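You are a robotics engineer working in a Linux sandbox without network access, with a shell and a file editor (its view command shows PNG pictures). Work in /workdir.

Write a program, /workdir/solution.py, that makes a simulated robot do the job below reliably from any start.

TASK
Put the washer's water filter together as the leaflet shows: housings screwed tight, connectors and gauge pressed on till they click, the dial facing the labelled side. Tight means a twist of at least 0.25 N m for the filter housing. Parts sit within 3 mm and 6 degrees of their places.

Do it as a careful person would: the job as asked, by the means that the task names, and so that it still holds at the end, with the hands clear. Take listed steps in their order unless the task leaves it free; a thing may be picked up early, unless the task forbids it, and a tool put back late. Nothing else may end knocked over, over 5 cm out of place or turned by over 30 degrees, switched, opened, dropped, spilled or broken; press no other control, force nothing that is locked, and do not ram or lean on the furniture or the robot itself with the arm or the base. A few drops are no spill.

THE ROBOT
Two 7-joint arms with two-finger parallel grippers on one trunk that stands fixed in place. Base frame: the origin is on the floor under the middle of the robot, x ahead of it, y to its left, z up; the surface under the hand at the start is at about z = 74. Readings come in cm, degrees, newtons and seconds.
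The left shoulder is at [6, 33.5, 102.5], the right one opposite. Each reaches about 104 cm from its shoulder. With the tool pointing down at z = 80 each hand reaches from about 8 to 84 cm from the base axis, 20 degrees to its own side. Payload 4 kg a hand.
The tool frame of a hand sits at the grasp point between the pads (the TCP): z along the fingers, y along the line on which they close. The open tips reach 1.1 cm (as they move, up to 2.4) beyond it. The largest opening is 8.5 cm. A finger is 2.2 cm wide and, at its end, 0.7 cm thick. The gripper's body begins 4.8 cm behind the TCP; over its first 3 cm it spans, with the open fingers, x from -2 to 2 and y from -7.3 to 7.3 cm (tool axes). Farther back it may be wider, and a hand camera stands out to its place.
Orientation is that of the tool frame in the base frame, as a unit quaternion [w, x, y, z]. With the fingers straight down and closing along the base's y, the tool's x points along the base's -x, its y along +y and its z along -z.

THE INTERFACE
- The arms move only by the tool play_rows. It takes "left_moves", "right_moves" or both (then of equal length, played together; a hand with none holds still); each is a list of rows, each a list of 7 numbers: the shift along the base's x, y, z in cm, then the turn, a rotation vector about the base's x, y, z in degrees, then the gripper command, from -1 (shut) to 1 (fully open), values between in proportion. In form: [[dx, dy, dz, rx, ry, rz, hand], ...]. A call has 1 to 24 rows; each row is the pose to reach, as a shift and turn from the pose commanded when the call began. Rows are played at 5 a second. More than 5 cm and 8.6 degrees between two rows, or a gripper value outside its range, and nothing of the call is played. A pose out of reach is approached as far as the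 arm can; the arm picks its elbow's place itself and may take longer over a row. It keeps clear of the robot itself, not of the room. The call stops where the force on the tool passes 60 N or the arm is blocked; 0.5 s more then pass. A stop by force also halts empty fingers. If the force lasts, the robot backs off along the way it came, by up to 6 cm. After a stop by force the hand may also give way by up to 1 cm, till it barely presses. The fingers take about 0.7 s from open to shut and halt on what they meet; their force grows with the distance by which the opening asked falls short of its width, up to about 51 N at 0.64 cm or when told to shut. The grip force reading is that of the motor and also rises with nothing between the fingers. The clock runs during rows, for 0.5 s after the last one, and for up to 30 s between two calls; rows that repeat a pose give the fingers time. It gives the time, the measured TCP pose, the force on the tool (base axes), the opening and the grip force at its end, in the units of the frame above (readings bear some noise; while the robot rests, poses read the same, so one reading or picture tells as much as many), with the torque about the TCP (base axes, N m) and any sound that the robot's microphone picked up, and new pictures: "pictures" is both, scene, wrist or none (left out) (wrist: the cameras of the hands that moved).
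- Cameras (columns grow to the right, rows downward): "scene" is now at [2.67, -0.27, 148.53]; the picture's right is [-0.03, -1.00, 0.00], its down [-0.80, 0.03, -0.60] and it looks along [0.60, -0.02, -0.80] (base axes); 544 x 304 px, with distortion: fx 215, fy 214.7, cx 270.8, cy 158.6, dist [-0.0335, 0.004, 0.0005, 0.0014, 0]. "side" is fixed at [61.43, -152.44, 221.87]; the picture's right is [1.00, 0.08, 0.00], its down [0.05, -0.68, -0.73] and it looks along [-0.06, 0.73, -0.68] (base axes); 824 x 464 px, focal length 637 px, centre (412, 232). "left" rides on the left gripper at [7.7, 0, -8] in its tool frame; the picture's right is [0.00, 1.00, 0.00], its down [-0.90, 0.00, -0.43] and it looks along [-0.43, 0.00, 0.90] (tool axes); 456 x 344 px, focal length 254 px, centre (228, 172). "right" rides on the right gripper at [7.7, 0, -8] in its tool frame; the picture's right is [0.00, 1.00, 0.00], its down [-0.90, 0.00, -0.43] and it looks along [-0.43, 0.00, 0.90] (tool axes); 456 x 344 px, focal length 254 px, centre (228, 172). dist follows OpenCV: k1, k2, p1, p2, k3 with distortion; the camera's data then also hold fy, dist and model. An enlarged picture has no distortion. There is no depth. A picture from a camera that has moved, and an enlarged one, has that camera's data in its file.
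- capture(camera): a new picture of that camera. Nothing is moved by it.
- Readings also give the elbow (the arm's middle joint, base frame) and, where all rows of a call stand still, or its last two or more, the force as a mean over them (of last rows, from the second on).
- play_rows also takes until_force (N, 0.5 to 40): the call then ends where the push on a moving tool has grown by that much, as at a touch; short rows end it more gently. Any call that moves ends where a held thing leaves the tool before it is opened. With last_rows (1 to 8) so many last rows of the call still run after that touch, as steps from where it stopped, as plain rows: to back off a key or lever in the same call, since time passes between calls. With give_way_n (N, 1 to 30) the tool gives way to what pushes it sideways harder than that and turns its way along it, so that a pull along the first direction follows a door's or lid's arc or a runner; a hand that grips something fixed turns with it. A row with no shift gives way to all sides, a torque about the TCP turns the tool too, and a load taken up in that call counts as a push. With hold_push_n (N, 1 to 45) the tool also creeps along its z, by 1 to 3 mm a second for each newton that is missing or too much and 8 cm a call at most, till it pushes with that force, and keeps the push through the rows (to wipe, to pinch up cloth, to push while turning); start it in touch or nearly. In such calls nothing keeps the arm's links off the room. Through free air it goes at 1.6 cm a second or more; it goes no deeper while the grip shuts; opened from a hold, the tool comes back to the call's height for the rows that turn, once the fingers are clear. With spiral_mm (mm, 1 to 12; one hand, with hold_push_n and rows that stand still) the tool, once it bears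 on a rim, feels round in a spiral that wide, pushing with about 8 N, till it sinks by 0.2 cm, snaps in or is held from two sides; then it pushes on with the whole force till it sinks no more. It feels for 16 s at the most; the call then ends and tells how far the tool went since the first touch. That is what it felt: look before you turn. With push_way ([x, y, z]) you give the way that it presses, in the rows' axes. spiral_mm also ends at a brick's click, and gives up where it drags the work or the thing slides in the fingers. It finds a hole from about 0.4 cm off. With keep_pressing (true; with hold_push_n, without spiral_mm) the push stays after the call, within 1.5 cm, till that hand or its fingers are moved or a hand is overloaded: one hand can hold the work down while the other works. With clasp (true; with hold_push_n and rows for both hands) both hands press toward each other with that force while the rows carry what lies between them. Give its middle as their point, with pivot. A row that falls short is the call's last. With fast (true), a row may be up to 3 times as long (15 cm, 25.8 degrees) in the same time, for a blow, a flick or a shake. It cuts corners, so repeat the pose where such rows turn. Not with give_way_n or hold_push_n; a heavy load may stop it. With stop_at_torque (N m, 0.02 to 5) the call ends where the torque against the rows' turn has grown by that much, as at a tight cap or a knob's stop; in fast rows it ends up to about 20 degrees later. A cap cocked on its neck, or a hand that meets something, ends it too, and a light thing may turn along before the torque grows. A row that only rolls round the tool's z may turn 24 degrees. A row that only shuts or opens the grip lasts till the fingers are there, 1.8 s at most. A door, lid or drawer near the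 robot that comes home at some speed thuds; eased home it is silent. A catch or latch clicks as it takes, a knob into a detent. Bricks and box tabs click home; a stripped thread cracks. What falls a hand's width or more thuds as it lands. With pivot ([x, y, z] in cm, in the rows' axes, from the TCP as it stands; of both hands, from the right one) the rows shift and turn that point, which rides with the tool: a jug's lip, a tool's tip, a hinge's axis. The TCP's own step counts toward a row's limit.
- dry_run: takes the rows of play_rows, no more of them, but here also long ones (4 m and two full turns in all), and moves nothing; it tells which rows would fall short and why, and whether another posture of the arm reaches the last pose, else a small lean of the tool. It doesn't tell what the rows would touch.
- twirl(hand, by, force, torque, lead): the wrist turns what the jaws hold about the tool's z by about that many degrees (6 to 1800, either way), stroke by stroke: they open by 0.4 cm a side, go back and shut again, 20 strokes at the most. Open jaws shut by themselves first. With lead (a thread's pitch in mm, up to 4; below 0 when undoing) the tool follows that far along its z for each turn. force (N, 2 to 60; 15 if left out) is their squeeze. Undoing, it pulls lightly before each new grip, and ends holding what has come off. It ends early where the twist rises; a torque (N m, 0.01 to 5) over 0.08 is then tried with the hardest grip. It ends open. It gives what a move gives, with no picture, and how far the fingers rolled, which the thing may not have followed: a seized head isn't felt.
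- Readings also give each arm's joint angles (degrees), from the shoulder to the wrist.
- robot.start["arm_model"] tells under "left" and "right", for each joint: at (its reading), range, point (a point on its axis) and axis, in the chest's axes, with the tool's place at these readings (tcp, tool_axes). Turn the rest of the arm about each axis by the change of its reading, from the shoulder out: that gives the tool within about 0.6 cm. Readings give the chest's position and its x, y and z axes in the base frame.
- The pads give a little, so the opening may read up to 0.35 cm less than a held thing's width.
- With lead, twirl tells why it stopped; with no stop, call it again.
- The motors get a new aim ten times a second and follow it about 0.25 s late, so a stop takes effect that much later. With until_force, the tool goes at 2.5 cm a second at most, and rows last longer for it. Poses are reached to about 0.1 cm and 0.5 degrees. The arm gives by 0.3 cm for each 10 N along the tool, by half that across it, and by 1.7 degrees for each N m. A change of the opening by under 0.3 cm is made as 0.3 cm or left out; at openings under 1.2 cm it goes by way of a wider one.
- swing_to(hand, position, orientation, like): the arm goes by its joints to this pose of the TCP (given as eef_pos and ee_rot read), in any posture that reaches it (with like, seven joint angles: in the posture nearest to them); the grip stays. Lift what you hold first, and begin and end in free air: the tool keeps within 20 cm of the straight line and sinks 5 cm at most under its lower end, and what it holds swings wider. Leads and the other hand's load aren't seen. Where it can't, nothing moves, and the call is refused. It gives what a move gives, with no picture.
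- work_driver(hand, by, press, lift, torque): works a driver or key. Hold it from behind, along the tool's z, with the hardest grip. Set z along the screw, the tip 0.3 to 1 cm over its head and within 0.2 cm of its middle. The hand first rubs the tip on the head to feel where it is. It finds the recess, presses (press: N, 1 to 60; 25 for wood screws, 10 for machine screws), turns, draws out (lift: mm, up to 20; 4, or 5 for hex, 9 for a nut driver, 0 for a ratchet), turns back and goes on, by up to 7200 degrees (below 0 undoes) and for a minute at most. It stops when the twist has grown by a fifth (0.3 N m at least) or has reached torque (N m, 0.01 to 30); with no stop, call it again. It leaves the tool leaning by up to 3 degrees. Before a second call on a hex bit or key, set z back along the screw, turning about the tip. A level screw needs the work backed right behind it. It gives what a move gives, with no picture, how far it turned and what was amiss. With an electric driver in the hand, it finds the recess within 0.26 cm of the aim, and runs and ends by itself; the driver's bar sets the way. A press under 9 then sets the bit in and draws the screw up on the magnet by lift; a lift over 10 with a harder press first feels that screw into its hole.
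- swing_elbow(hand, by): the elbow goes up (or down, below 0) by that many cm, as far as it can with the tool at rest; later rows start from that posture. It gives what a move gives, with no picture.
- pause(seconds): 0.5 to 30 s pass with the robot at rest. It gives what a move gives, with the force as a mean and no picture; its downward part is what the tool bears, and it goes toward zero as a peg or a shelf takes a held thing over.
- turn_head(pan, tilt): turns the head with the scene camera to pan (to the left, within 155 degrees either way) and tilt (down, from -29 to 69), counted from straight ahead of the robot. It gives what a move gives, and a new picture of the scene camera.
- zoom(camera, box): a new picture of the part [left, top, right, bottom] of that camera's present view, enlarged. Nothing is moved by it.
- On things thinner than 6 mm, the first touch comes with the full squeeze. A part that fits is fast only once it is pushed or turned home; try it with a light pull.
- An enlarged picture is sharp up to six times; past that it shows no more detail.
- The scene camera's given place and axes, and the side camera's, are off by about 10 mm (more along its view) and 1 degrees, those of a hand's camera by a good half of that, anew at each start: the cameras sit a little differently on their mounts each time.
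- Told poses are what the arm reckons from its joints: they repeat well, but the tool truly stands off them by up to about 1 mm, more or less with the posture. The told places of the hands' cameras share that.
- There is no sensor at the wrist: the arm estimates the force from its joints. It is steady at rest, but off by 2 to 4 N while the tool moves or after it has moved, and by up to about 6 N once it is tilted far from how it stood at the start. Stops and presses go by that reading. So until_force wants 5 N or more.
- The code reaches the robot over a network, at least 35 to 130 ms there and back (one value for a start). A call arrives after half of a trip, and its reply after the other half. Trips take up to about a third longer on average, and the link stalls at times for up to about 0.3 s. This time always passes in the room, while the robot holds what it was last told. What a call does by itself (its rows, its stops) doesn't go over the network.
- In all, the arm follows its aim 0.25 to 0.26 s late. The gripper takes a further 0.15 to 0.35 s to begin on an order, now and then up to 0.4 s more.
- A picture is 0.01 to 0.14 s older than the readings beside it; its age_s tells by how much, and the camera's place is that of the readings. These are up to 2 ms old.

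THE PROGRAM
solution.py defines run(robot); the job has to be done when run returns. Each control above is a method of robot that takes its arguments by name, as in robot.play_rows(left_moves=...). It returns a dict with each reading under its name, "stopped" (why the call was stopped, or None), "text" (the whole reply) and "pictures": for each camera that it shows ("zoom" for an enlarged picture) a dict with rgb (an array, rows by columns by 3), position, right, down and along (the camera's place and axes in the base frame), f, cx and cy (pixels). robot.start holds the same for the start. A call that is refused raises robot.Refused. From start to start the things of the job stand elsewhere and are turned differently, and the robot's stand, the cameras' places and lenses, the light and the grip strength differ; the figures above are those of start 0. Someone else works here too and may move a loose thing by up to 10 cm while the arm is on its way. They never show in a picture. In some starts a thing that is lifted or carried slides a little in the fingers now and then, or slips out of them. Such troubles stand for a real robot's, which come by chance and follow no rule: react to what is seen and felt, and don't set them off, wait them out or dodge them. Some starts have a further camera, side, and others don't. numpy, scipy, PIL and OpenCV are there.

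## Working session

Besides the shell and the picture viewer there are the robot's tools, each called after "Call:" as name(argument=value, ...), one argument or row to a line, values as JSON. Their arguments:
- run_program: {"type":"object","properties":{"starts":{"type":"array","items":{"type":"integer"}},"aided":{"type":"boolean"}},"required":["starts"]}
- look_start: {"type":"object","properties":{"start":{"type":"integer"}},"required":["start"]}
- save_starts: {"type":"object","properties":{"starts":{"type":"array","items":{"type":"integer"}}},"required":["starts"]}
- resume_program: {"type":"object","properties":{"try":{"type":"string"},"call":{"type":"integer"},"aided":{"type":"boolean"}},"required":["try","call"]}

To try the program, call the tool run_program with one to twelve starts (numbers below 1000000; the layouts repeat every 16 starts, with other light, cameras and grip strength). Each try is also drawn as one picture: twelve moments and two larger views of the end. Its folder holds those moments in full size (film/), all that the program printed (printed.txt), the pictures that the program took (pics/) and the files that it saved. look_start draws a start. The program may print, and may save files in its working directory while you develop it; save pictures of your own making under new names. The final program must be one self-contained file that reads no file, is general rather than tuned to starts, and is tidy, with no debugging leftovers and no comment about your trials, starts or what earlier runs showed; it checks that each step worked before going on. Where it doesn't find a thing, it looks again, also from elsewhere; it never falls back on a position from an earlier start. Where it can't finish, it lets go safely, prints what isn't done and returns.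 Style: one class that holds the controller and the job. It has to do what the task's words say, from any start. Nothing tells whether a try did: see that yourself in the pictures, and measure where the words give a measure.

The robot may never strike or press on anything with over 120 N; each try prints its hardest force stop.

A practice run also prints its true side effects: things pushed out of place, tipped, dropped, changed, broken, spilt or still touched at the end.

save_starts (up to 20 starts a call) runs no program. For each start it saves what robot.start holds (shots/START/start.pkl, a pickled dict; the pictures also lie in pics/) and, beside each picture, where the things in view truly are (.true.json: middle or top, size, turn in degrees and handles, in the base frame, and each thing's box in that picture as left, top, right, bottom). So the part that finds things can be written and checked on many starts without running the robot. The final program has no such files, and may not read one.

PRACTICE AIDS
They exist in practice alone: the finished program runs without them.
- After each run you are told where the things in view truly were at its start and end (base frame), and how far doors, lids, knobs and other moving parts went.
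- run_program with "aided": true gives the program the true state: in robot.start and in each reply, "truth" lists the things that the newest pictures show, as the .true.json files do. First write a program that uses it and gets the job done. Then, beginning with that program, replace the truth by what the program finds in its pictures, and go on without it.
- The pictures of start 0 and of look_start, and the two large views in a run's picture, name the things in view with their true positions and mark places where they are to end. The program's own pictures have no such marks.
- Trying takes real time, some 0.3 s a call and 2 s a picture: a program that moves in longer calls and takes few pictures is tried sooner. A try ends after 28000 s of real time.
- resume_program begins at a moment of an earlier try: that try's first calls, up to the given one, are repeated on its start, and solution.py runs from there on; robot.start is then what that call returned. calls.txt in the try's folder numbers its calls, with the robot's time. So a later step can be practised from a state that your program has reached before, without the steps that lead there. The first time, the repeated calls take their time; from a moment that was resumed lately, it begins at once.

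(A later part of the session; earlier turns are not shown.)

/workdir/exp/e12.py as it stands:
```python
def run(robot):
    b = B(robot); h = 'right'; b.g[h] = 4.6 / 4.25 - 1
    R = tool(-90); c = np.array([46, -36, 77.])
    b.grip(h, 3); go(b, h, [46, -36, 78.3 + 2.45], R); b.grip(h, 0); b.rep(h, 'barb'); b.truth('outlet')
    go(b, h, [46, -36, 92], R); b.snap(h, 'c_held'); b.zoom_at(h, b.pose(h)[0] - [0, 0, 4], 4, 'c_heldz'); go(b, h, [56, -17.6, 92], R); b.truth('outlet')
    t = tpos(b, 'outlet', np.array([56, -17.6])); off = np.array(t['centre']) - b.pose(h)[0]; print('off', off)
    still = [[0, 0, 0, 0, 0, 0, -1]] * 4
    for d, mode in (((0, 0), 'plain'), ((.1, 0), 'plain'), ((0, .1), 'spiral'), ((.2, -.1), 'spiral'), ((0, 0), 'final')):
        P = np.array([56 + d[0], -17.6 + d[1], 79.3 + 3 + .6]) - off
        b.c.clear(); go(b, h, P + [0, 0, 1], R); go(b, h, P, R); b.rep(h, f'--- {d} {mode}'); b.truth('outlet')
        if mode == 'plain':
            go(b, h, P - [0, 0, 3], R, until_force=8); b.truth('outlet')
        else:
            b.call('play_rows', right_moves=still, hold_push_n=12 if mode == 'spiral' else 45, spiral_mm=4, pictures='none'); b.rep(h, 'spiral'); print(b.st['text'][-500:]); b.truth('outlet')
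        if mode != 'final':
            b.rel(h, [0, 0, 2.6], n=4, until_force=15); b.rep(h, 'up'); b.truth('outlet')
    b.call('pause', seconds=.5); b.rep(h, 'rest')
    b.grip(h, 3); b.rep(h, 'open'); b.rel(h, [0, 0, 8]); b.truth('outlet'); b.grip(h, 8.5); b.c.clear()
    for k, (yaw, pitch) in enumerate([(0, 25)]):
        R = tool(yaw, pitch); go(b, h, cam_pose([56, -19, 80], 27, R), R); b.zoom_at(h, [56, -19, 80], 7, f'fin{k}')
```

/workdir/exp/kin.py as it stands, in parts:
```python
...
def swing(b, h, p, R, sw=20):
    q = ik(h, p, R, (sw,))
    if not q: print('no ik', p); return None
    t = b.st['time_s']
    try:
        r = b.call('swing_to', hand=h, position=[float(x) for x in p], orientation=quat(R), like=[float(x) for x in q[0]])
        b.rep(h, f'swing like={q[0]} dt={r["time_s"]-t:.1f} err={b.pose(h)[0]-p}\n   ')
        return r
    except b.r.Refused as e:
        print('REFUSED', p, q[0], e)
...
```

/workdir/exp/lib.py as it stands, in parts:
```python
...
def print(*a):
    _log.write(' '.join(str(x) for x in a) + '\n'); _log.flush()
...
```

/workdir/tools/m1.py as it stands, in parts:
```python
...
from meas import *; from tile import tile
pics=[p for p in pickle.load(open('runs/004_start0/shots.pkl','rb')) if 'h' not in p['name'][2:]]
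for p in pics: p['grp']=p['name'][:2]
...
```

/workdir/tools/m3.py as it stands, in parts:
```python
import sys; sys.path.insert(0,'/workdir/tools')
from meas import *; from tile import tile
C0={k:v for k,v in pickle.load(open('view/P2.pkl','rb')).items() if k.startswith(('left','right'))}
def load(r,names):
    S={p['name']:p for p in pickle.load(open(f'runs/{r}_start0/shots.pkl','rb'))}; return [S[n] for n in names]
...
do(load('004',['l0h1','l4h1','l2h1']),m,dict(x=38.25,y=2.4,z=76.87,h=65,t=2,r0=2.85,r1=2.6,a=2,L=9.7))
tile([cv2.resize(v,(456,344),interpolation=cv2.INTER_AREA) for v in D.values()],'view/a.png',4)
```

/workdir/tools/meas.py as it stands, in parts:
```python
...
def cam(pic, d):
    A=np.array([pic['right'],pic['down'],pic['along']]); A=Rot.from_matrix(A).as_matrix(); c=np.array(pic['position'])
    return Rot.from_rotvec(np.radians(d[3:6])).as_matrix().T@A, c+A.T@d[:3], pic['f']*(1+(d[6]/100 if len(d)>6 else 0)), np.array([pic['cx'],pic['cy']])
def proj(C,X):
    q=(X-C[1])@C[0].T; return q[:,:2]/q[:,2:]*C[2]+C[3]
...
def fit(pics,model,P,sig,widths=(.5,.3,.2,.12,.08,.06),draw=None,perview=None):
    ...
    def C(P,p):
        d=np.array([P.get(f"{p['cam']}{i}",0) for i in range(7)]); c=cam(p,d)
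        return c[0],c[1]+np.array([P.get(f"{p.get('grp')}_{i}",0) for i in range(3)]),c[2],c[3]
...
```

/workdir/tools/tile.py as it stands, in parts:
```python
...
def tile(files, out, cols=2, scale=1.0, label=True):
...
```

```bash
cd /workdir && cat > tools/m4.py <<'EOF'
import sys; sys.path.insert(0,'/workdir/tools')
from meas import *; from tile import tile
C0=pickle.load(open('view/P2.pkl','rb')); print({k:round(float(v),2) for k,v in C0.items() if '_' not in k})
S={p['name']:p for p in pickle.load(open('runs/004_start0/shots.pkl','rb'))}
# orthophotos at a given height, for reading off the fixtures' corners
def ortho(p,z,x0=48,x1=74,y0=-29,y1=22,s=20):
    c=cam(p,np.array([C0.get(f"{p['cam']}{i}",0) for i in range(7)]))
    X,Y=np.meshgrid(np.arange(x1,x0,-1/s),np.arange(y1,y0,-1/s),indexing='ij')
    uv=proj(c,np.c_[X.ravel(),Y.ravel(),np.full(X.size,z)]).reshape(*X.shape,2).astype(np.float32)-.5
    im=cv2.remap(p['rgb'],uv[...,0],uv[...,1],cv2.INTER_CUBIC)
    for y in range(-28,22,2): cv2.line(im,(int((y1-y)*s),0),(int((y1-y)*s),12),(255,0,255)); cv2.putText(im,str(y+3),(int((y1-y)*s)-8,24),0,.35,(255,0,255))
    for x in range(50,74,2): cv2.line(im,(0,int((x1-x)*s)),(12,int((x1-x)*s)),(255,0,255)); cv2.putText(im,str(x-56),(14,int((x1-x)*s)+4),0,.35,(255,0,255))
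    return im
tile([ortho(S['r1'],74.3),ortho(S['l1'],74.3),ortho(S['r3'],76.7),ortho(S['l0'],76.7)],'view/a.png',2,0.9)
EOF
python3 tools/m4.py
```

```text
{'fine': 1.0, 'x': 56.01, 'yb1': 5.16, 'yb2': -3.02, 'yb3': -11.19, 'yi': 11.54, 'yo': -17.57, 'yg': -22.16, 'z0': 76.75, 'zb': 78.31, 'zs': 79.81, 'rs': 0.65, 'cs': 0.21, 'rb': 2.18, 'cb': 0.22, 'rc': 1.39, 'zc': 77.53, 'rp': 1.04, 'zp': 79.29, 'cp': 0.1, 'rg': 0.89, 'zg': 78.38, 'rx0': 67.49, 'ry0': -6.7, 'rx1': 67.49, 'ry1': 10.66, 'rr': 2.75, 'left0': -0.29, 'left1': -0.84, 'left2': 1.02, 'left3': -0.59, 'left4': 0.58, 'left5': -0.04, 'right0': -0.17, 'right1': 0.16, 'right2': 0.27, 'right3': -0.29, 'right4': -0.16, 'right5': -0.52, 'rh': 0.8, 'sx': 67.49, 'sy1': -23.75, 'sy2': -17.78, 'sz0': 74.83, 'sr1': 0.99, 'sr2': 1.2, 'sz1': 75.51, 'sz2': 75.31, 'sh1': 0.55, 'sh2': 0.75}
```

View /workdir/view/a.png

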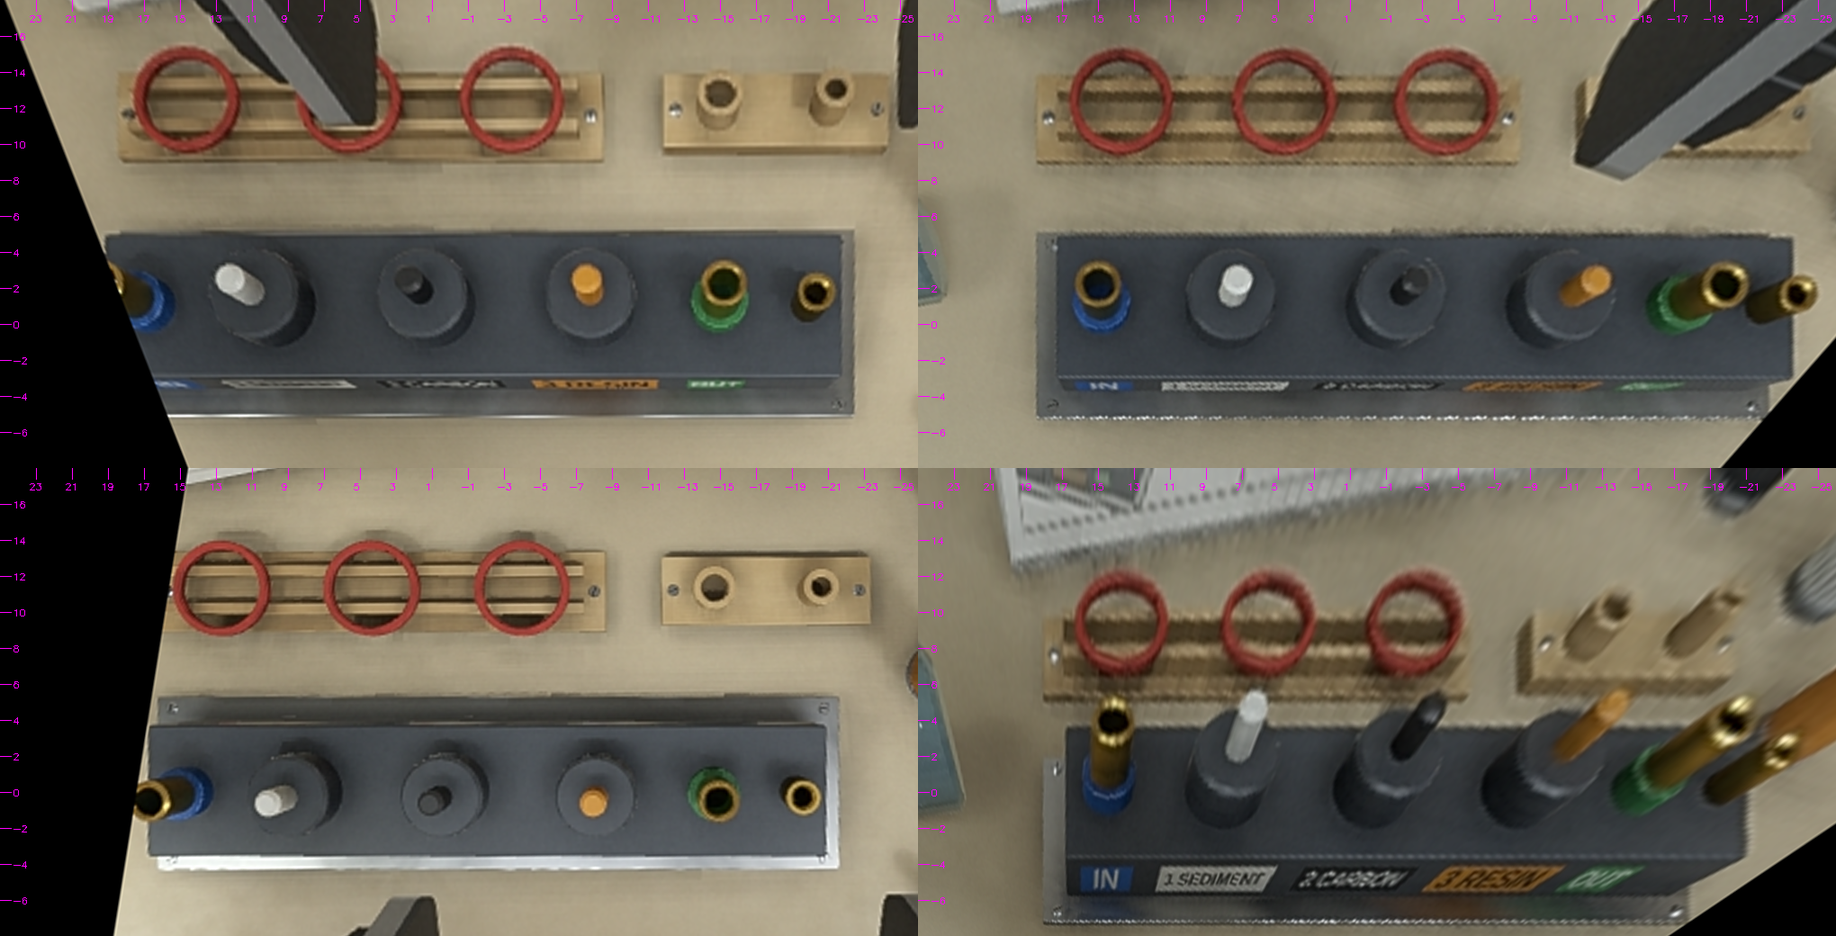

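```bash
mkdir -p /workdir/src && cd /workdir && cat > src/a_geo.py <<'EOF'
"""Puts the washer's water filter together as its leaflet shows.

Lengths are in cm and angles in degrees. A pose is a 4 x 4 matrix; most helpers also take
stacks of them. Everything on the table is modelled by convex pieces, which serve both to
find it in pictures and to keep the hands clear of it.
"""
from types import SimpleNamespace

import cv2
import numpy as np
from scipy.ndimage import gaussian_filter1d
from scipy.spatial.transform import Rotation

UP = np.array([0.0, 0.0, 1.0])


# ------------------------------------------------------------------------------------ poses

def shift(x=0.0, y=0.0, z=0.0):
    x, y, z = np.broadcast_arrays(x, y, z)
    pose = np.tile(np.eye(4), x.shape + (1, 1))
    pose[..., :3, 3] = np.stack([x, y, z], -1)
    return pose


def turn(axis, degrees):
    i, j = {'x': (1, 2), 'y': (2, 0), 'z': (0, 1)}[axis]
    angle = np.radians(degrees)
    pose = np.tile(np.eye(4), np.shape(angle) + (1, 1))
    pose[..., i, i] = pose[..., j, j] = np.cos(angle)
    pose[..., j, i], pose[..., i, j] = np.sin(angle), -np.sin(angle)
    return pose


def twist(six):
    """The pose of a shift followed by a rotation vector."""
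    pose = shift(*six[:3])
    pose[:3, :3] = Rotation.from_rotvec(six[3:], degrees=True).as_matrix()
    return pose


def step_between(start, end):
    """The shift and the rotation vector, in base axes, that lead from one pose to another."""
    rotation = Rotation.from_matrix(end[:3, :3] @ start[:3, :3].T)
    return np.r_[end[:3, 3] - start[:3, 3], rotation.as_rotvec(degrees=True)]


def line(start, end, count):
    """Evenly spaced poses after start, up to end."""
    step = step_between(start, end)
    base = shift(*-start[:3, 3]) @ start
    return [shift(*start[:3, 3]) @ twist(step * k / count) @ base for k in range(1, count + 1)]


def apply(pose, points):
    return points @ np.swapaxes(pose[..., :3, :3], -1, -2) + pose[..., None, :3, 3]


def length(vectors):
    return np.linalg.norm(vectors, axis=-1)


def unit(vectors):
    return vectors / np.maximum(length(vectors), 1e-9)[..., None]


def tilt(pose):
    """Angle between a pose's z axis and the vertical."""
    return np.degrees(np.arccos(np.clip(pose[..., 2, 2], -1, 1)))


def pointing_down(yaw, lean=0.0):
    """A tool orientation; with lean, the fingers swing away from the hand camera's side."""
    return turn('z', yaw) @ turn('y', 180.0 - lean)


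# ------------------------------------------------------------------------------------- arms

SIDES = {'left': 1, 'right': -1}
SHOULDER = np.array([6.0, 33.5, 102.48])
UPPER_ARM, FOREARM, WRIST_TO_TCP = 42.07, 31.43, 30.95
JOINT_LOW = np.array([-165, 0, -165, 8, -150, 10, -168])
JOINT_HIGH = np.array([165, 120, 165, 143, 150, 115, 168])
SWIVEL = 22.0           # how far the elbow is held out from its highest place
SWIVEL_PLAY = 14.0      # and by how much it may wander
FULL_OPENING = 8.5
LENS = shift(7.7, 0, -8) @ turn('y', -25.6) @ turn('z', 90)


def shoulder(hand):
    return SHOULDER * (1, SIDES[hand], 1)


def wrist_offset(hand, poses):
    return poses[..., :3, 3] - WRIST_TO_TCP * poses[..., :3, 2] - shoulder(hand)


def elbow_axes(hand, reach):
    """The directions up and outward, square to the line from shoulder to wrist."""
    along = unit(reach)
    up = unit(UP - along[..., 2:] * along)
    return up, np.cross(up, along) * SIDES[hand]


def zyz(matrix):
    return np.degrees(np.stack([np.arctan2(matrix[..., 1, 2], matrix[..., 0, 2]),
                                np.arccos(np.clip(matrix[..., 2, 2], -1, 1)),
                                np.arctan2(matrix[..., 2, 1], -matrix[..., 2, 0])], -1))


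def joints_for(hand, poses, swivel=SWIVEL):
    """Inverse kinematics with the elbow up; beyond reach the elbow's angle is 0."""
    reach = wrist_offset(hand, poses)
    span = length(reach)[..., None]
    up, out = elbow_axes(hand, reach)
    near = np.clip((UPPER_ARM ** 2 - FOREARM ** 2 + span ** 2) / (2 * span * UPPER_ARM), -.9999, .9999)
    aside = np.cos(np.radians(swivel)) * up + np.sin(np.radians(swivel)) * out
    z = near * reach / span + np.sqrt(1 - near ** 2) * aside
    x = unit(reach - z * np.sum(reach * z, -1, keepdims=True))
    upper = np.stack([x, np.cross(z, x), z], -1)
    bend = (span[..., 0] ** 2 - UPPER_ARM ** 2 - FOREARM ** 2) / (2 * UPPER_ARM * FOREARM)
    elbow = np.degrees(np.arccos(np.clip(bend, -1, 1)))
    lower = upper @ turn('y', elbow)[..., :3, :3]
    wrist = np.swapaxes(lower, -1, -2) @ (poses @ turn('z', 180))[..., :3, :3]
    side = SIDES[hand]
    return np.concatenate([zyz(upper) * (-side, 1, side), elbow[..., None], zyz(wrist) * (side, 1, side)], -1)


def pose_for(hand, joints):
    """Forward kinematics."""
    side = SIDES[hand]
    q = np.moveaxis(joints * (-side, 1, side, 1, side, 1, side), -1, 0)
    return (shift(*shoulder(hand)) @ turn('z', q[0]) @ turn('y', q[1]) @ turn('z', q[2]) @ shift(z=UPPER_ARM)
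            @ turn('y', q[3]) @ shift(z=FOREARM) @ turn('z', q[4]) @ turn('y', q[5]) @ turn('z', q[6] + 180)
            @ shift(z=WRIST_TO_TCP))


def slack(hand, poses):
    """Degrees by which the worst joint stays in its working range, wherever the elbow wanders."""
    joints = np.stack([joints_for(hand, poses, SWIVEL + play) for play in (-SWIVEL_PLAY, SWIVEL_PLAY)])
    off_trunk = 3 * (wrist_offset(hand, poses)[..., 0] - 12)
    return np.minimum(np.minimum(joints - JOINT_LOW, JOINT_HIGH - joints).min(axis=(0, -1)), off_trunk)


def within_reach(hand, poses):
    """The poses, drawn level toward the shoulder where the arm would be stretched."""
    reach = wrist_offset(hand, poses)
    allowed = np.sqrt(np.maximum((UPPER_ARM + FOREARM - 1.0) ** 2 - reach[..., 2] ** 2, 0))
    back = unit(reach[..., :2]) * np.maximum(length(reach[..., :2]) - allowed, 0)[..., None]
    return shift(-back[..., 0], -back[..., 1]) @ poses


def tip_reach(opening):
    """How far the fingertips stand beyond the TCP."""
    return np.sqrt(5.75 ** 2 - (opening / 2 - 0.55) ** 2) - 3.3


def hand_spheres(opening):
    """Spheres (x, y, z, radius) in the tool frame that cover fingers, body, cameras and wrist."""
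    half, tip = opening / 2, tip_reach(opening)
    finger = [(x, half + y, tip - back, 0) for x in (-1.1, -.37, .37, 1.1)
              for back, thick in ((0, .7), (.7, .8), (1.4, 1.15), (2.4, 1.3), (3.5, 1.3)) for y in (0, thick)]
    links = [(x, y, z, 1.1) for x in (-.7, .7)
             for y, z in ((half + 1.1, tip - 4.3), (half + 2.1, tip - 5.6), (half * .6 + 3.7, tip * .5 - 6.3))]
    one_side = np.array(finger + links + [(0, 3, -6.9, 2.1), (0, 5, -9, 2), (6, 3.3, -14, 2.3)])
    middle = [(0, 0, -6.9, 2.1), (0, 0, -10.5, 4.2), (0, 0, -14, 4.4), (0, 0, -19, 4.6), (0, 0, -25, 5.5),
              (0, 0, -31, 6), (8, 0, -8.8, 1.9), (6, 0, -10.5, 1.6), (6, 0, -14, 2.3), (-4.3, 0, -10.5, 2.2)]
    return np.vstack([one_side, one_side * (1, -1, 1, 1), middle])


# ----------------------------------------------------------------------------------- shapes

def turned(profile, colour, at=np.eye(4), core=(0.0, 0.0)):
    """A convex piece: (height, radius) pairs swept round a rectangle of half sides core."""
    profile, core = np.array(profile, float), np.array(core, float)
    angles = (np.arange(48) + .5) * np.pi / 24
    round_ = np.stack([np.cos(angles), np.sin(angles)], -1)
    corners = np.vstack([np.c_[np.sign(round_) * core + radius * round_, np.full(48, z)] for z, radius in profile])
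    corners = apply(at, corners)
    middle = corners.mean(0)
    return SimpleNamespace(profile=profile, core=core, colour=colour, inverse=np.linalg.inv(at), corners=corners,
                           middle=middle, size=length(corners - middle).max())


def post(radius, bottom, top, colour, x=0.0, y=0.0, bevel=0.0):
    return turned([(bottom, radius), (top - bevel - 1e-3, radius), (top, radius - bevel)], colour, shift(x, y))


def block(xs, ys, bottom, top, colour, at=np.eye(4)):
    core = (np.ptp(xs) / 2 - .1, np.ptp(ys) / 2 - .1)
    return turned([(bottom, .1), (top, .1)], colour, at @ shift(np.mean(xs), np.mean(ys)), core)


def distance_to(piece, points):
    """Signed distance of points, given in the frame of the piece's thing."""
    local = points @ piece.inverse[:3, :3].T + piece.inverse[:3, 3]
    heights, radii = piece.profile.T
    beside = np.abs(local[..., :2]) - piece.core
    across = (length(np.maximum(beside, 0)) + np.minimum(beside.max(-1), 0)
              - np.interp(local[..., 2], heights, radii))
    along = np.maximum(heights[0] - local[..., 2], local[..., 2] - heights[-1])
    return np.hypot(np.maximum(across, 0), np.maximum(along, 0)) + np.minimum(np.maximum(across, along), 0)
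EOF
python3 - <<'EOF'
exec(open('src/a_geo.py').read())
import pickle
np.set_printoptions(precision=2,suppress=True)
for s in (0,4):
  st=pickle.load(open(f'shots/{s}/start.pkl','rb'))
  for h in SIDES:
    q=np.array(st[h+'_joint angles']); T=pose_for(h,q); w=st[h+'_ee_rot']
    print(T[:3,3]-st[h+'_eef_pos'], np.abs(T[:3,:3]-Rotation.from_quat([*w[1:],w[0]]).as_matrix()).max(), joints_for(h,T,22),q, slack(h,T))
    p=st['pictures'][h]; C=T@LENS; print(C[:3,3]-p['position'],C[:3,0]-p['right'],C[:3,1]-p['down'],C[:3,2]-p['along'])
print(pointing_down(0), pointing_down(0,20)[:3,2], tip_reach(8.5), tip_reach(0))
print({k:(v if k!='rgb' else v.shape) for k,v in st['pictures']['scene'].items()})
EOF
```

```text
[ 0.66  0.34 -0.38] 0.001181215048056474 [  3.82  33.29 -36.05  71.2   19.17  81.39 142.02] [  3.8  33.3 -36.1  71.2  19.2  81.4 142. ] 16.82505916422295
[ 0.66  0.31 -0.31] [-0. -0. -0.] [-0.  0.  0.] [0. 0. 0.]
[ 1.21 -0.4  -0.62] 0.0011640712191750258 [-16.39  25.5  -45.19  82.4   18.16  79.37 150.7 ] [-26.1  32.4 -66.1  82.4  29.6  83.9 140.4] 6.862400820005917
[ 1.25 -0.27 -0.6 ] [-0. -0.  0.] [-0.  0.  0.] [0. 0. 0.]
[ 1.25  0.31 -0.76] 0.0012716704301040497 [-15.03  27.45 -43.66  86.8   19.4   73.46 148.96] [-27.6  38.5 -72.5  86.8  36.9  81.7 133.3] 7.901406503954803
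[ 1.24  0.25 -0.66] [-0. -0.  0.] [-0. -0.  0.] [0. 0. 0.]
[ 1.26 -0.44 -0.32] 0.0013876099719502353 [-25.53  17.86 -62.01  86.6   15.74  84.86 143.1 ] [-26.1  18.2 -63.1  86.6  16.2  85.  142.6] 11.951881870326961
[ 1.31 -0.35 -0.33] [ 0. -0.  0.] [-0. -0.  0.] [0. 0. 0.]
[[-1.  0.  0.  0.]
 [ 0.  1.  0.  0.]
 [-0.  0. -1.  0.]
 [ 0.  0.  0.  1.]] [ 0.34  0.   -0.94] 1.101420225336363 2.4236352085016737
{'position': array([  2.54,   0.03, 148.37]), 'right': array([ 0., -1.,  0.]), 'down': array([-0.81, -0.  , -0.58]), 'along': array([ 0.58,  0.  , -0.81]), 'f': 205.2, 'cx': 270.8, 'cy': 158.6, 'fy': 204.9, 'dist': array([-0.03,  0.  ,  0.  ,  0.  ,  0.  ]), 'model': 'radial', 'age_s': 0.053, 'rgb': (304, 544, 3)}
```

```bash
cd /workdir && python3 - <<'EOF'
exec(open('src/a_geo.py').read())
import pickle
from scipy.optimize import least_squares
np.set_printoptions(precision=3,suppress=True)
for h in SIDES:
  D=[pickle.load(open(f'shots/{s}/start.pkl','rb')) for s in range(16)]
  Q=np.array([d[h+'_joint angles'] for d in D]); P=np.array([d[h+'_eef_pos'] for d in D]); side=SIDES[h]
  def f(x):
    q=(Q*(-side, 1, side, 1, side, 1, side)).T
    T=(shift(6,33*side,102.48) @ turn('z', q[0]) @ turn('y', q[1]) @shift(y=x[0])@ turn('z', q[2]) @ shift(z=UPPER_ARM)
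            @ turn('y', q[3]) @ shift(0,x[1],FOREARM) @ turn('z', q[4]) @ turn('y', q[5]) @ turn('z', q[6] + 180) @ shift(z=WRIST_TO_TCP))
    return (T[:,:3,3]-P).ravel()
  r=least_squares(f,[0,0]); print(h,r.x,np.abs(r.fun).max())
EOF
```

```text
left [ 1.171 -1.297] 0.059513954607240294
right [-1.18   1.303] 0.07650121488907935
```

```bash
cd /workdir && python3 - <<'EOF'
s=open('src/a_geo.py').read()
a=s.index('def joints_for'); b=s.index('def slack')
s=s[:a]+'''def plain_joints(hand, poses, swivel):
    """Elbow-up inverse kinematics of an arm without sideways offsets; beyond reach joint 4 is 0."""
    reach = wrist_offset(hand, poses)
    span = length(reach)[..., None]
    up, out = elbow_axes(hand, reach)
    near = np.clip((UPPER_ARM ** 2 - FOREARM ** 2 + span ** 2) / (2 * span * UPPER_ARM), -.9999, .9999)
    aside = np.cos(np.radians(swivel)) * up + np.sin(np.radians(swivel)) * out
    z = near * reach / span + np.sqrt(1 - near ** 2) * aside
    x = unit(reach - z * np.sum(reach * z, -1, keepdims=True))
    upper = np.stack([x, np.cross(z, x), z], -1)
    bend = (span[..., 0] ** 2 - UPPER_ARM ** 2 - FOREARM ** 2) / (2 * UPPER_ARM * FOREARM)
    elbow = np.degrees(np.arccos(np.clip(bend, -1, 1)))
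    lower = upper @ turn('y', elbow)[..., :3, :3]
    wrist = np.swapaxes(lower, -1, -2) @ (poses @ turn('z', 180))[..., :3, :3]
    side = SIDES[hand]
    return np.concatenate([zyz(upper) * (-side, 1, side), elbow[..., None], zyz(wrist) * (side, 1, side)], -1)


def pose_for(hand, joints, offsets=LINK_OFFSETS):
    """Forward kinematics."""
    side = SIDES[hand]
    q = np.moveaxis(joints * (-side, 1, side, 1, side, 1, side), -1, 0)
    return (shift(*shoulder(hand)) @ turn('z', q[0]) @ turn('y', q[1]) @ shift(y=side * offsets[0])
            @ turn('z', q[2]) @ shift(z=UPPER_ARM) @ turn('y', q[3]) @ shift(0, side * offsets[1], FOREARM)
            @ turn('z', q[4]) @ turn('y', q[5]) @ turn('z', q[6] + 180) @ shift(z=WRIST_TO_TCP))


def joints_for(hand, poses, swivel=SWIVEL):
    """Inverse kinematics, corrected once for the links' sideways offsets."""
    joints = plain_joints(hand, poses, swivel)
    corrected = poses.copy()
    corrected[..., :3, 3] -= (pose_for(hand, joints) - pose_for(hand, joints, (0, 0)))[..., :3, 3]
    return plain_joints(hand, corrected, swivel)


'''+s[b:]
s=s.replace("SHOULDER = np.array([6.0, 33.5, 102.48])","SHOULDER = np.array([6.0, 33.0, 102.48])").replace("JOINT_LOW =","LINK_OFFSETS = (1.18, -1.3)\nJOINT_LOW =")
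open('src/a_geo.py','w').write(s)
EOF
cat > src/b_things.py <<'EOF'


# ----------------------------------------------------------------------------------- things
# The manifold's frame has its origin on the table under the middle boss, x away from the
# labelled side and y toward IN. A part's frame has its origin at its foot and z up its axis.

TABLE = 74.0
BOSSES = {'sediment': (8.2, 'white'), 'carbon': (0.0, 'black'), 'resin': (-8.2, 'orange')}
PORTS = {'inlet': (14.6, 'blue'), 'outlet': (-14.6, 'green')}
GAUGE_PORT = -19.2
BOSS_TOP, SPIGOT_TOP, PORT_TOP, GAUGE_PORT_TOP, RACK_TOP = 4.3, 5.8, 5.3, 4.35, 1.2

MANIFOLD = [block((-5.1, 5.1), (-22.2, 18.4), 0, .3, None), block((-3.6, 3.6), (-20.7, 16.8), .3, 2.7, 'dark'),
            *(post(2.19, 2.7, BOSS_TOP, 'dark', y=y, bevel=.2) for y, _ in BOSSES.values()),
            *(post(.65, BOSS_TOP, SPIGOT_TOP, colour, y=y, bevel=.2) for y, colour in BOSSES.values()),
            *(post(1.39, 2.7, 3.5, colour, y=y) for y, colour in PORTS.values()),
            *(post(1.04, 3.5, PORT_TOP, 'brass', y=y, bevel=.1) for y, _ in PORTS.values()),
            post(.89, 2.7, GAUGE_PORT_TOP, 'brass', y=GAUGE_PORT, bevel=.1)]
RACK = [block((9.1, 13.9), (-8.4, 18.4), 0, .5, 'wood'),
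        block((10.1, 10.7), (-6.7, 16.7), .5, RACK_TOP, 'wood'), block((12.3, 12.9), (-6.7, 16.7), .5, RACK_TOP, 'wood')]
STAND = [block((9.5, 13.5), (-24.0, -11.6), 0, .8, 'wood'),
         post(1.2, .8, 2.1, 'wood', 11.5, -14.8), post(1.0, .8, 2.3, 'wood', 11.5, -20.8)]
LEAFLET = [block((0, .4), (-21, 21), 0, 27.5, 'white', turn('y', 15))]


def cartridge(colour):
    return [post(1.89, 0, .5, 'grey'), post(1.87, .5, 7.5, colour), post(1.89, 7.5, 8, 'grey', bevel=.1)]


def connector(colour):
    return [turned([(0, 1.38), (3.5, 1.38), (3.8, 1.09)], colour), post(.65, 3.8, 6, colour, bevel=.1)]


RING = [post(2.75, 0, .5, 'red')]
HOUSING = [post(2.83, 0, 1.9, 'white'), post(2.58, 1.9, 9.65, 'teal', bevel=.3)]
STRAINER = [post(.7, 0, .3, 'yellow'), post(.66, .3, 2.8, None), post(.7, 2.8, 3.2, 'yellow', bevel=.1)]
GAUGE = [turned([(0, .4), (.1, .49), (1.6, .49)], 'brass'), post(.76, 1.6, 2.6, 'brass'),
         turned([(-.92, 2.1), (.77, 2.1), (.92, 1.95)], 'grey', shift(z=4.6) @ turn('y', 90))]
EOF
cat > src/d_motion.py <<'EOF'


class FilterAssembler:
    """Drives the robot and does the job."""

    def __init__(self, robot):
        self.robot = robot
        self.state = dict(robot.start)
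        self.opening = {hand: FULL_OPENING for hand in SIDES}
        self.load = {hand: None for hand in SIDES}
        self.table = TABLE
        self.things = []

    # ------------------------------------------------------------------------------ moving

    def call(self, control, **arguments):
        reply = getattr(self.robot, control)(**arguments)
        self.state.update(reply)
        return reply

    def pose(self, hand):
        w, x, y, z = self.state[f'{hand}_ee_rot']
        pose = shift(*self.state[f'{hand}_eef_pos'])
        pose[:3, :3] = Rotation.from_quat([x, y, z, w]).as_matrix()
        return pose

    def play(self, hand, steps, **options):
        """Plays rows of shifts and turns with the present opening; returns why they stopped."""
        command = 2 * self.opening[hand] / FULL_OPENING - 1
        rows = [[*map(float, step), float(command)] for step in steps]
        return self.call('play_rows', **{f'{hand}_moves': rows}, pictures='none', **options)['stopped']

    def follow(self, hand, waypoints, **options):
        """Runs through the waypoints as fast as rows may; returns why it stopped short."""
        rows, last, before = [], self.pose(hand), self.pose(hand)
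        for waypoint in waypoints:
            for pose in line(before, waypoint, 1 + int(8 * self.row_share(before, waypoint))):
                if self.row_share(last, pose) > 1:
                    rows.append(before)
                    last = before
                before = pose
        rows.append(before)
        while rows:
            start = self.pose(hand)
            rows[:1] = line(start, rows[0], 1 + int(self.row_share(start, rows[0]) / 1.02))
            count = next((k for k, row in enumerate(rows[:24]) if length(step_between(start, row)[3:]) > 165), 24)
            stopped = self.play(hand, [step_between(start, row) for row in rows[:count]], **options)
            if stopped:
                return stopped
            del rows[:count]
        return None

    @staticmethod
    def row_share(start, end):
        step = step_between(start, end)
        return max(length(step[:3]) / 4.8, length(step[3:]) / 8.3)

    def move(self, hand, *waypoints):
        stopped = self.follow(hand, waypoints)
        if stopped:
            raise RuntimeError(f'the {hand} hand {stopped}')

    def grip(self, hand, opening):
        self.opening[hand] = float(np.clip(opening, 0, FULL_OPENING))
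        self.play(hand, [np.zeros(6)])
        return self.state[f'{hand}_width']

    def swivel(self, hand):
        up, out = elbow_axes(hand, wrist_offset(hand, self.pose(hand)))
        elbow = self.state[f'{hand}_elbow'] - shoulder(hand)
        return np.degrees(np.arctan2(elbow @ out, elbow @ up))

    def settle(self, hand, goal):
        """Swings the arm into the planned posture if it fell short or its elbow has wandered."""
        joints = self.state[f'{hand}_joint angles']
        miss = step_between(self.pose(hand), goal)
        if (abs(self.swivel(hand) - SWIVEL) > SWIVEL_PLAY + 4 or min(joints[1], joints[5]) < 0
                or length(miss[:3]) > .5 or length(miss[3:]) > 2):
            x, y, z, w = Rotation.from_matrix(goal[:3, :3]).as_quat()
            self.call('swing_to', hand=hand, position=goal[:3, 3].tolist(), orientation=[w, x, y, z],
                      like=joints_for(hand, goal).tolist())

    def clearance(self, poses, spheres, but=()):
        """For each pose, the least gap (up to 3 cm) between spheres riding on it and the known things."""
        points = apply(poses, spheres[:, :3])
        radii = np.broadcast_to(spheres[:, 3], points.shape[:-1])
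        gaps = np.full(radii.shape, 3.0)
        for thing in self.things:
            if thing.pose is None or any(thing is other for other in but):
                continue
            local = (points - thing.pose[:3, 3]) @ thing.pose[:3, :3]
            span = max(length(piece.middle) + piece.size for piece in thing.pieces)
            near = length(local) - radii < span + 3
            if near.any():
                nearest = np.min([distance_to(piece, local[near]) for piece in thing.pieces], 0)
                gaps[near] = np.minimum(gaps[near], nearest - radii[near])
        return gaps.min(-1)

    @staticmethod
    def lowest(poses, spheres):
        return (apply(poses, spheres[:, :3])[..., 2] - spheres[:, 3]).min(-1)

    def route(self, hand, goal, spheres):
        """The lowest way to the goal that passes over everything, found by blending the joints."""
        start = self.pose(hand)
        if self.row_share(start, goal) < 1.5:
            return [goal]
        ends = joints_for(hand, np.stack([start, goal]))
        middle = pose_for(hand, np.linspace(*ends, 30))
        floor = self.lowest(middle, spheres)
        best = None
        for level in self.table + np.arange(9.5, 34, 2):
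            high = within_reach(hand, shift(z=np.maximum(level - floor, 0)) @ middle)
            ramps = np.array(line(start, high[0], 8) + line(goal, high[-1], 8))
            at_ends = np.repeat(self.clearance(np.stack([start, goal]), spheres), 8)
            room = min(self.clearance(high, spheres).min() - 2.2,
                       (self.clearance(ramps, spheres) - np.minimum(at_ends, 1.5) + .3).min())
            if best is None or room > best[0] + .1:
                best = room, high
            if room >= 0:
                break
        if best[0] < -1.7:
            raise RuntimeError(f'the {hand} hand has no free way')
        return [*best[1], goal]

    def travel(self, hand, goal, opening=None):
        """Takes the hand through free air to the goal, setting the opening on the way."""
        spheres = hand_spheres(self.state[f'{hand}_width'])
        if opening is not None:
            self.opening[hand] = opening
            spheres = np.vstack([spheres, hand_spheres(opening)])
        self.move(hand, *self.route(hand, goal, spheres))
        self.settle(hand, goal)

    def park(self, hand):
        side = SIDES[hand]
        self.travel(hand, shift(36, 60 * side, 104) @ pointing_down(100 * side))
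EOF
python3 - <<'EOF'
exec(open('src/a_geo.py').read()+open('src/b_things.py').read()+open('src/d_motion.py').read())
import pickle,time
np.set_printoptions(precision=2,suppress=True)
st=pickle.load(open(f'shots/4/start.pkl','rb'))
for h in SIDES:
    q=np.array(st[h+'_joint angles']); T=pose_for(h,q)
    print(T[:3,3]-st[h+'_eef_pos'], pose_for(h,joints_for(h,T))[:3,3]-T[:3,3], slack(h,T))
    P=shift(36, 60 * SIDES[h], 104) @ pointing_down(100 * SIDES[h]); print(joints_for(h,P),slack(h,P))
P=shift(np.linspace(30,80,10000),-30,80)@pointing_down(-90); t=time.time(); s=slack('right',P); print(time.time()-t, s[::500])
EOF
```

```text
[0.02 0.06 0.01] [0.04 0.   0.  ] 7.812145554014194
[-79.97  21.63 -53.48  90.25  17.69  77.1  104.44] 15.569887701061111
[0.01 0.01 0.04] [ 0.09 -0.03  0.01] 11.268158870213165
[-79.97  21.63 -53.48  90.25  17.69  77.1  104.44] 15.569887701061111
0.05296897888183594 [ 0.93  5.2   9.52 13.89 16.97 19.56 22.19 24.87 27.6  30.41 33.32 36.34
 39.5  42.84 46.41 47.84 44.5  39.64 28.94 13.88]
```

```bash
cd /workdir && cat > src/x_data.py <<'EOF'

import pickle, time, traceback
np.set_printoptions(precision=2, suppress=True, linewidth=200)
_log = open('log.txt', 'w')
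def log(*a):
    _log.write(' '.join(str(x) for x in a) + '\n'); _log.flush()

class Dev(FilterAssembler):
    shots = []
    def call(self, control, **k):
        t = self.state['time_s']
        r = super().call(control, **k)
        if control == 'swing_to': log('   SWING', r['time_s'] - t, self.swivel(k['hand']))
        if r.get('stopped') or 'reach' in r['text']: log('   STOP', r.get('stopped'), [l for l in r['text'].split('\n') if 'reach' in l])
        return r
    def settle(self, hand, goal):
        log(f"t={self.state['time_s']} {hand} at {goal[:3,3]} slack {slack(hand,goal):.0f} swivel {self.swivel(hand):.0f} miss {step_between(self.pose(hand),goal)} q {self.state[hand+'_joint angles']}")
        super().settle(hand, goal)
    def keep(self, r, key, cam, name, **more):
        pic = dict(r['pictures'][key], cam=cam, name=name, truth=r.get('truth'), **more)
        for h in SIDES: pic[h + '_pose'] = self.pose(h); pic[h + '_width'] = self.state[h + '_width']
        self.shots.append(pic); return pic
    def zoom_at(self, hand, P, rad, name, **more):
        C = self.pose(hand) @ LENS; q = np.linalg.inv(C) @ np.r_[P, 1]; f = self.robot.start['pictures'][hand]['f']
        u, v, r = 228 + f * q[0] / q[2], 172 + f * q[1] / q[2], f * rad / q[2]
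        return self.keep(self.call('zoom', camera=hand, box=[max(0, u - r * 1.326), max(0, v - r), min(456, u + r * 1.326), min(344, v + r)]), 'zoom', hand, name, **more)
    def look_pose(self, P, dist, hands):
        best = None
        for hand in hands:
            yaw, lean = np.meshgrid(np.arange(0, 360, 15), [-30, -15, 0, 15, 30]); yaw = yaw.ravel(); lean = lean.ravel()
            G = shift(*P) @ pointing_down(yaw, lean) @ shift(*(-LENS[:3, 3] - dist * LENS[:3, 2]))
            q = joints_for(hand, G); s = slack(hand, G)
            score = np.minimum(s, 20) - abs(lean) * .1 - abs(q[:, 6] - self.state[hand + '_joint angles'][6]) * .03 + 20 * (np.minimum(self.clearance(G, hand_spheres(8.5)), 2.5) - 2.5)
            k = score.argmax()
            if best is None or score[k] > best[0]: best = score[k], hand, G[k]
        return best[1:]
    def collect(self):
        for hand in SIDES:
            if self.state[hand + '_joint angles'][1] < 0: self.settle(hand, self.pose(hand))
            self.park(hand)
        self.keep(self.call('turn_head', pan=0, tilt=50), 'scene', 'scene', 'head')
        truth = self.state['truth']; p = self.shots[-1]; k = p['f'] / 215
        for i, v in enumerate((-56, 16)):
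            for j in (-1, 0, 1):
                u0 = p['cx'] + (j * 126 - 68) * k; v0 = p['cy'] + v * k
                self.keep(self.call('zoom', camera='scene', box=[u0, v0, u0 + 136 * k, v0 + 76 * k]), 'zoom', 'scene', f'tile{i}{j+1}')
        self.keep(self.call('zoom', camera='scene', box=[p['cx'] - 110 * k, p['cy'] - 115 * k, p['cx'] + 110 * k, p['cy'] + 8 * k]), 'zoom', 'scene', 'leaflet')
        rings = np.array([t['centre'] for t in truth if 'ring' in t['name']]); M = rings.mean(0) - (11.5, 5, 0); M[2] = 74
        L = [t for t in truth if t['name'] == 'leaflet'][0]
        self.things = [SimpleNamespace(pieces=MANIFOLD, pose=shift(*M)), SimpleNamespace(pieces=LEAFLET, pose=shift(*L['centre'][:2], 74) @ turn('z', L['yaw'] + 90) @ shift(-9.65))]
        parts = [t for t in truth if t['name'] != 'leaflet' and 'ring' not in t['name']]
        for t in parts: self.things.append(SimpleNamespace(pieces=[post(3, 0, t['foot_top_z'][1] - 74, None)], pose=shift(*t['centre'][:2], 74)))
        for hand in ('left', 'right'):
            side = SIDES[hand]; P = M + (0, side * 8 - 1, 3)
            for n, (yaw, lean) in enumerate(((20, 0), (90, -15), (180, 0), (100, 20))):
                G = shift(*P) @ pointing_down(yaw * side, lean) @ shift(*(-LENS[:3, 3] - 27 * LENS[:3, 2]))
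                self.travel(hand, G); self.keep(self.call('capture', camera=hand), hand, hand, f'cal{n}', M=M)
            todo = [t for t in parts if self.look_pose(t['centre'], 23, SIDES)[0] == hand] if hand == 'left' else parts
            parts = [t for t in parts if not any(t is u for u in todo)]
            while todo:
                t = min(todo, key=lambda t: length(t['centre'] - self.pose(hand)[:3, 3])); todo = [u for u in todo if u is not t]
                self.travel(hand, self.look_pose(t['centre'], 23, [hand])[1])
                self.zoom_at(hand, t['centre'], max(t['size']) / 2 + 3, t['name'], target=t)
                self.keep(self.call('capture', camera=hand), hand, hand, 'full', target=t)
            if hand == 'left': self.park(hand)
def run(robot):
    d = Dev(robot)
    try: d.collect()
    except Exception: log(traceback.format_exc())
    pickle.dump(d.shots, open('shots.pkl', 'wb'))
EOF
cat src/a_geo.py src/b_things.py src/d_motion.py src/x_data.py > solution.py
```

```text
(no output)
```

Call:
run_program(
  starts=[4,6],
  aided=true,
)

```text
start 4: the program ran to its end; ended at 10 s after 10 calls; force stops 0; side effects: none; picture: runs/015_start4/film.png
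truly, at the start (base frame, cm): sealing ring middle [72.5, 15.7, 75.4], turned -90.0 degrees; sediment cartridge middle [53.9, -29.3, 78.0], turned -35.0 degrees; sealing ring middle [72.5, 7.0, 75.4], turned -90.0 degrees; carbon cartridge middle [58.6, -39.2, 78.0], turned -122.0 degrees; sealing ring middle [72.5, -1.7, 75.4], turned -90.0 degrees; resin cartridge middle [45.1, -6.9, 78.0], turned 66.0 degrees; mesh strainer middle [76.2, -9.9, 74.7], turned 91.0 degrees; filter housing middle [43.5, 9.1, 76.8], turned 46.0 degrees; filter housing middle [38.9, 26.9, 76.8], turned -124.0 degrees; filter housing middle [59.3, 33.0, 76.8], turned 75.0 degrees; inlet connector middle [67.4, -19.5, 75.4], turned 93.0 degrees; outlet connector middle [90.6, -32.1, 75.4], turned -118.0 degrees; pressure gauge middle [75.5, -16.5, 75.5], turned 77.0 degrees; leaflet middle [89.5, 11.6, 87.3], turned -93.0 degrees
truly, at the end (base frame, cm): sealing ring middle [72.5, 15.7, 75.4], turned -90.0 degrees; sediment cartridge middle [53.9, -29.3, 78.0], turned -35.0 degrees; sealing ring middle [72.5, 7.0, 75.4], turned -90.0 degrees; carbon cartridge middle [58.6, -39.2, 78.0], turned -122.0 degrees; sealing ring middle [72.5, -1.7, 75.4], turned -90.0 degrees; resin cartridge middle [45.1, -6.9, 78.0], turned 66.0 degrees; mesh strainer middle [76.2, -9.9, 74.7], turned 91.0 degrees; filter housing middle [43.5, 9.1, 76.8], turned 46.0 degrees; filter housing middle [38.9, 26.9, 76.8], turned -124.0 degrees; filter housing middle [59.3, 33.0, 76.8], turned 75.0 degrees; inlet connector middle [67.4, -19.5, 75.4], turned 93.0 degrees; outlet connector middle [90.6, -32.1, 75.4], turned -118.0 degrees; pressure gauge middle [75.5, -16.5, 75.5], turned 77.0 degrees

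start 6: the program ran to its end; ended at 21 s after 12 calls; force stops 0; side effects: none; picture: runs/015_start6/film.png
truly, at the start (base frame, cm): sealing ring middle [67.5, 15.7, 75.4], turned -90.0 degrees; sediment cartridge middle [71.2, -41.6, 78.0], turned 176.0 degrees; sealing ring middle [67.5, 7.0, 75.4], turned -90.0 degrees; carbon cartridge middle [56.9, -41.2, 78.0], turned -164.0 degrees; sealing ring middle [67.5, -1.7, 75.4], turned -90.0 degrees; resin cartridge middle [47.1, -27.2, 78.0], turned 42.0 degrees; mesh strainer middle [64.6, -36.5, 75.6], turned 42.0 degrees; filter housing middle [43.9, 9.9, 76.8], turned -50.0 degrees; filter housing middle [59.0, 30.2, 76.8], turned 103.0 degrees; filter housing middle [77.3, 30.0, 76.8], turned 50.0 degrees; inlet connector middle [77.1, -34.4, 75.4], turned 38.0 degrees; outlet connector middle [36.5, -4.8, 75.4], turned 40.0 degrees; pressure gauge middle [58.1, -27.5, 75.0], turned 37.0 degrees
truly, at the end (base frame, cm): sealing ring middle [67.5, 15.7, 75.4], turned -90.0 degrees; sediment cartridge middle [71.2, -41.6, 78.0], turned 176.0 degrees; sealing ring middle [67.5, 7.0, 75.4], turned -90.0 degrees; carbon cartridge middle [56.9, -41.2, 78.0], turned -164.0 degrees; sealing ring middle [67.5, -1.7, 75.4], turned -90.0 degrees; resin cartridge middle [47.1, -27.2, 78.0], turned 42.0 degrees; mesh strainer middle [64.6, -36.5, 75.6], turned 42.0 degrees; filter housing middle [43.9, 9.9, 76.8], turned -50.0 degrees; filter housing middle [59.0, 30.2, 76.8], turned 103.0 degrees; filter housing middle [77.3, 30.0, 76.8], turned 50.0 degrees; inlet connector middle [77.1, -34.4, 75.4], turned 38.0 degrees; outlet connector middle [36.5, -4.8, 75.4], turned 40.0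 degrees; pressure gauge middle [58.1, -27.5, 75.0], turned 37.0 degrees
```

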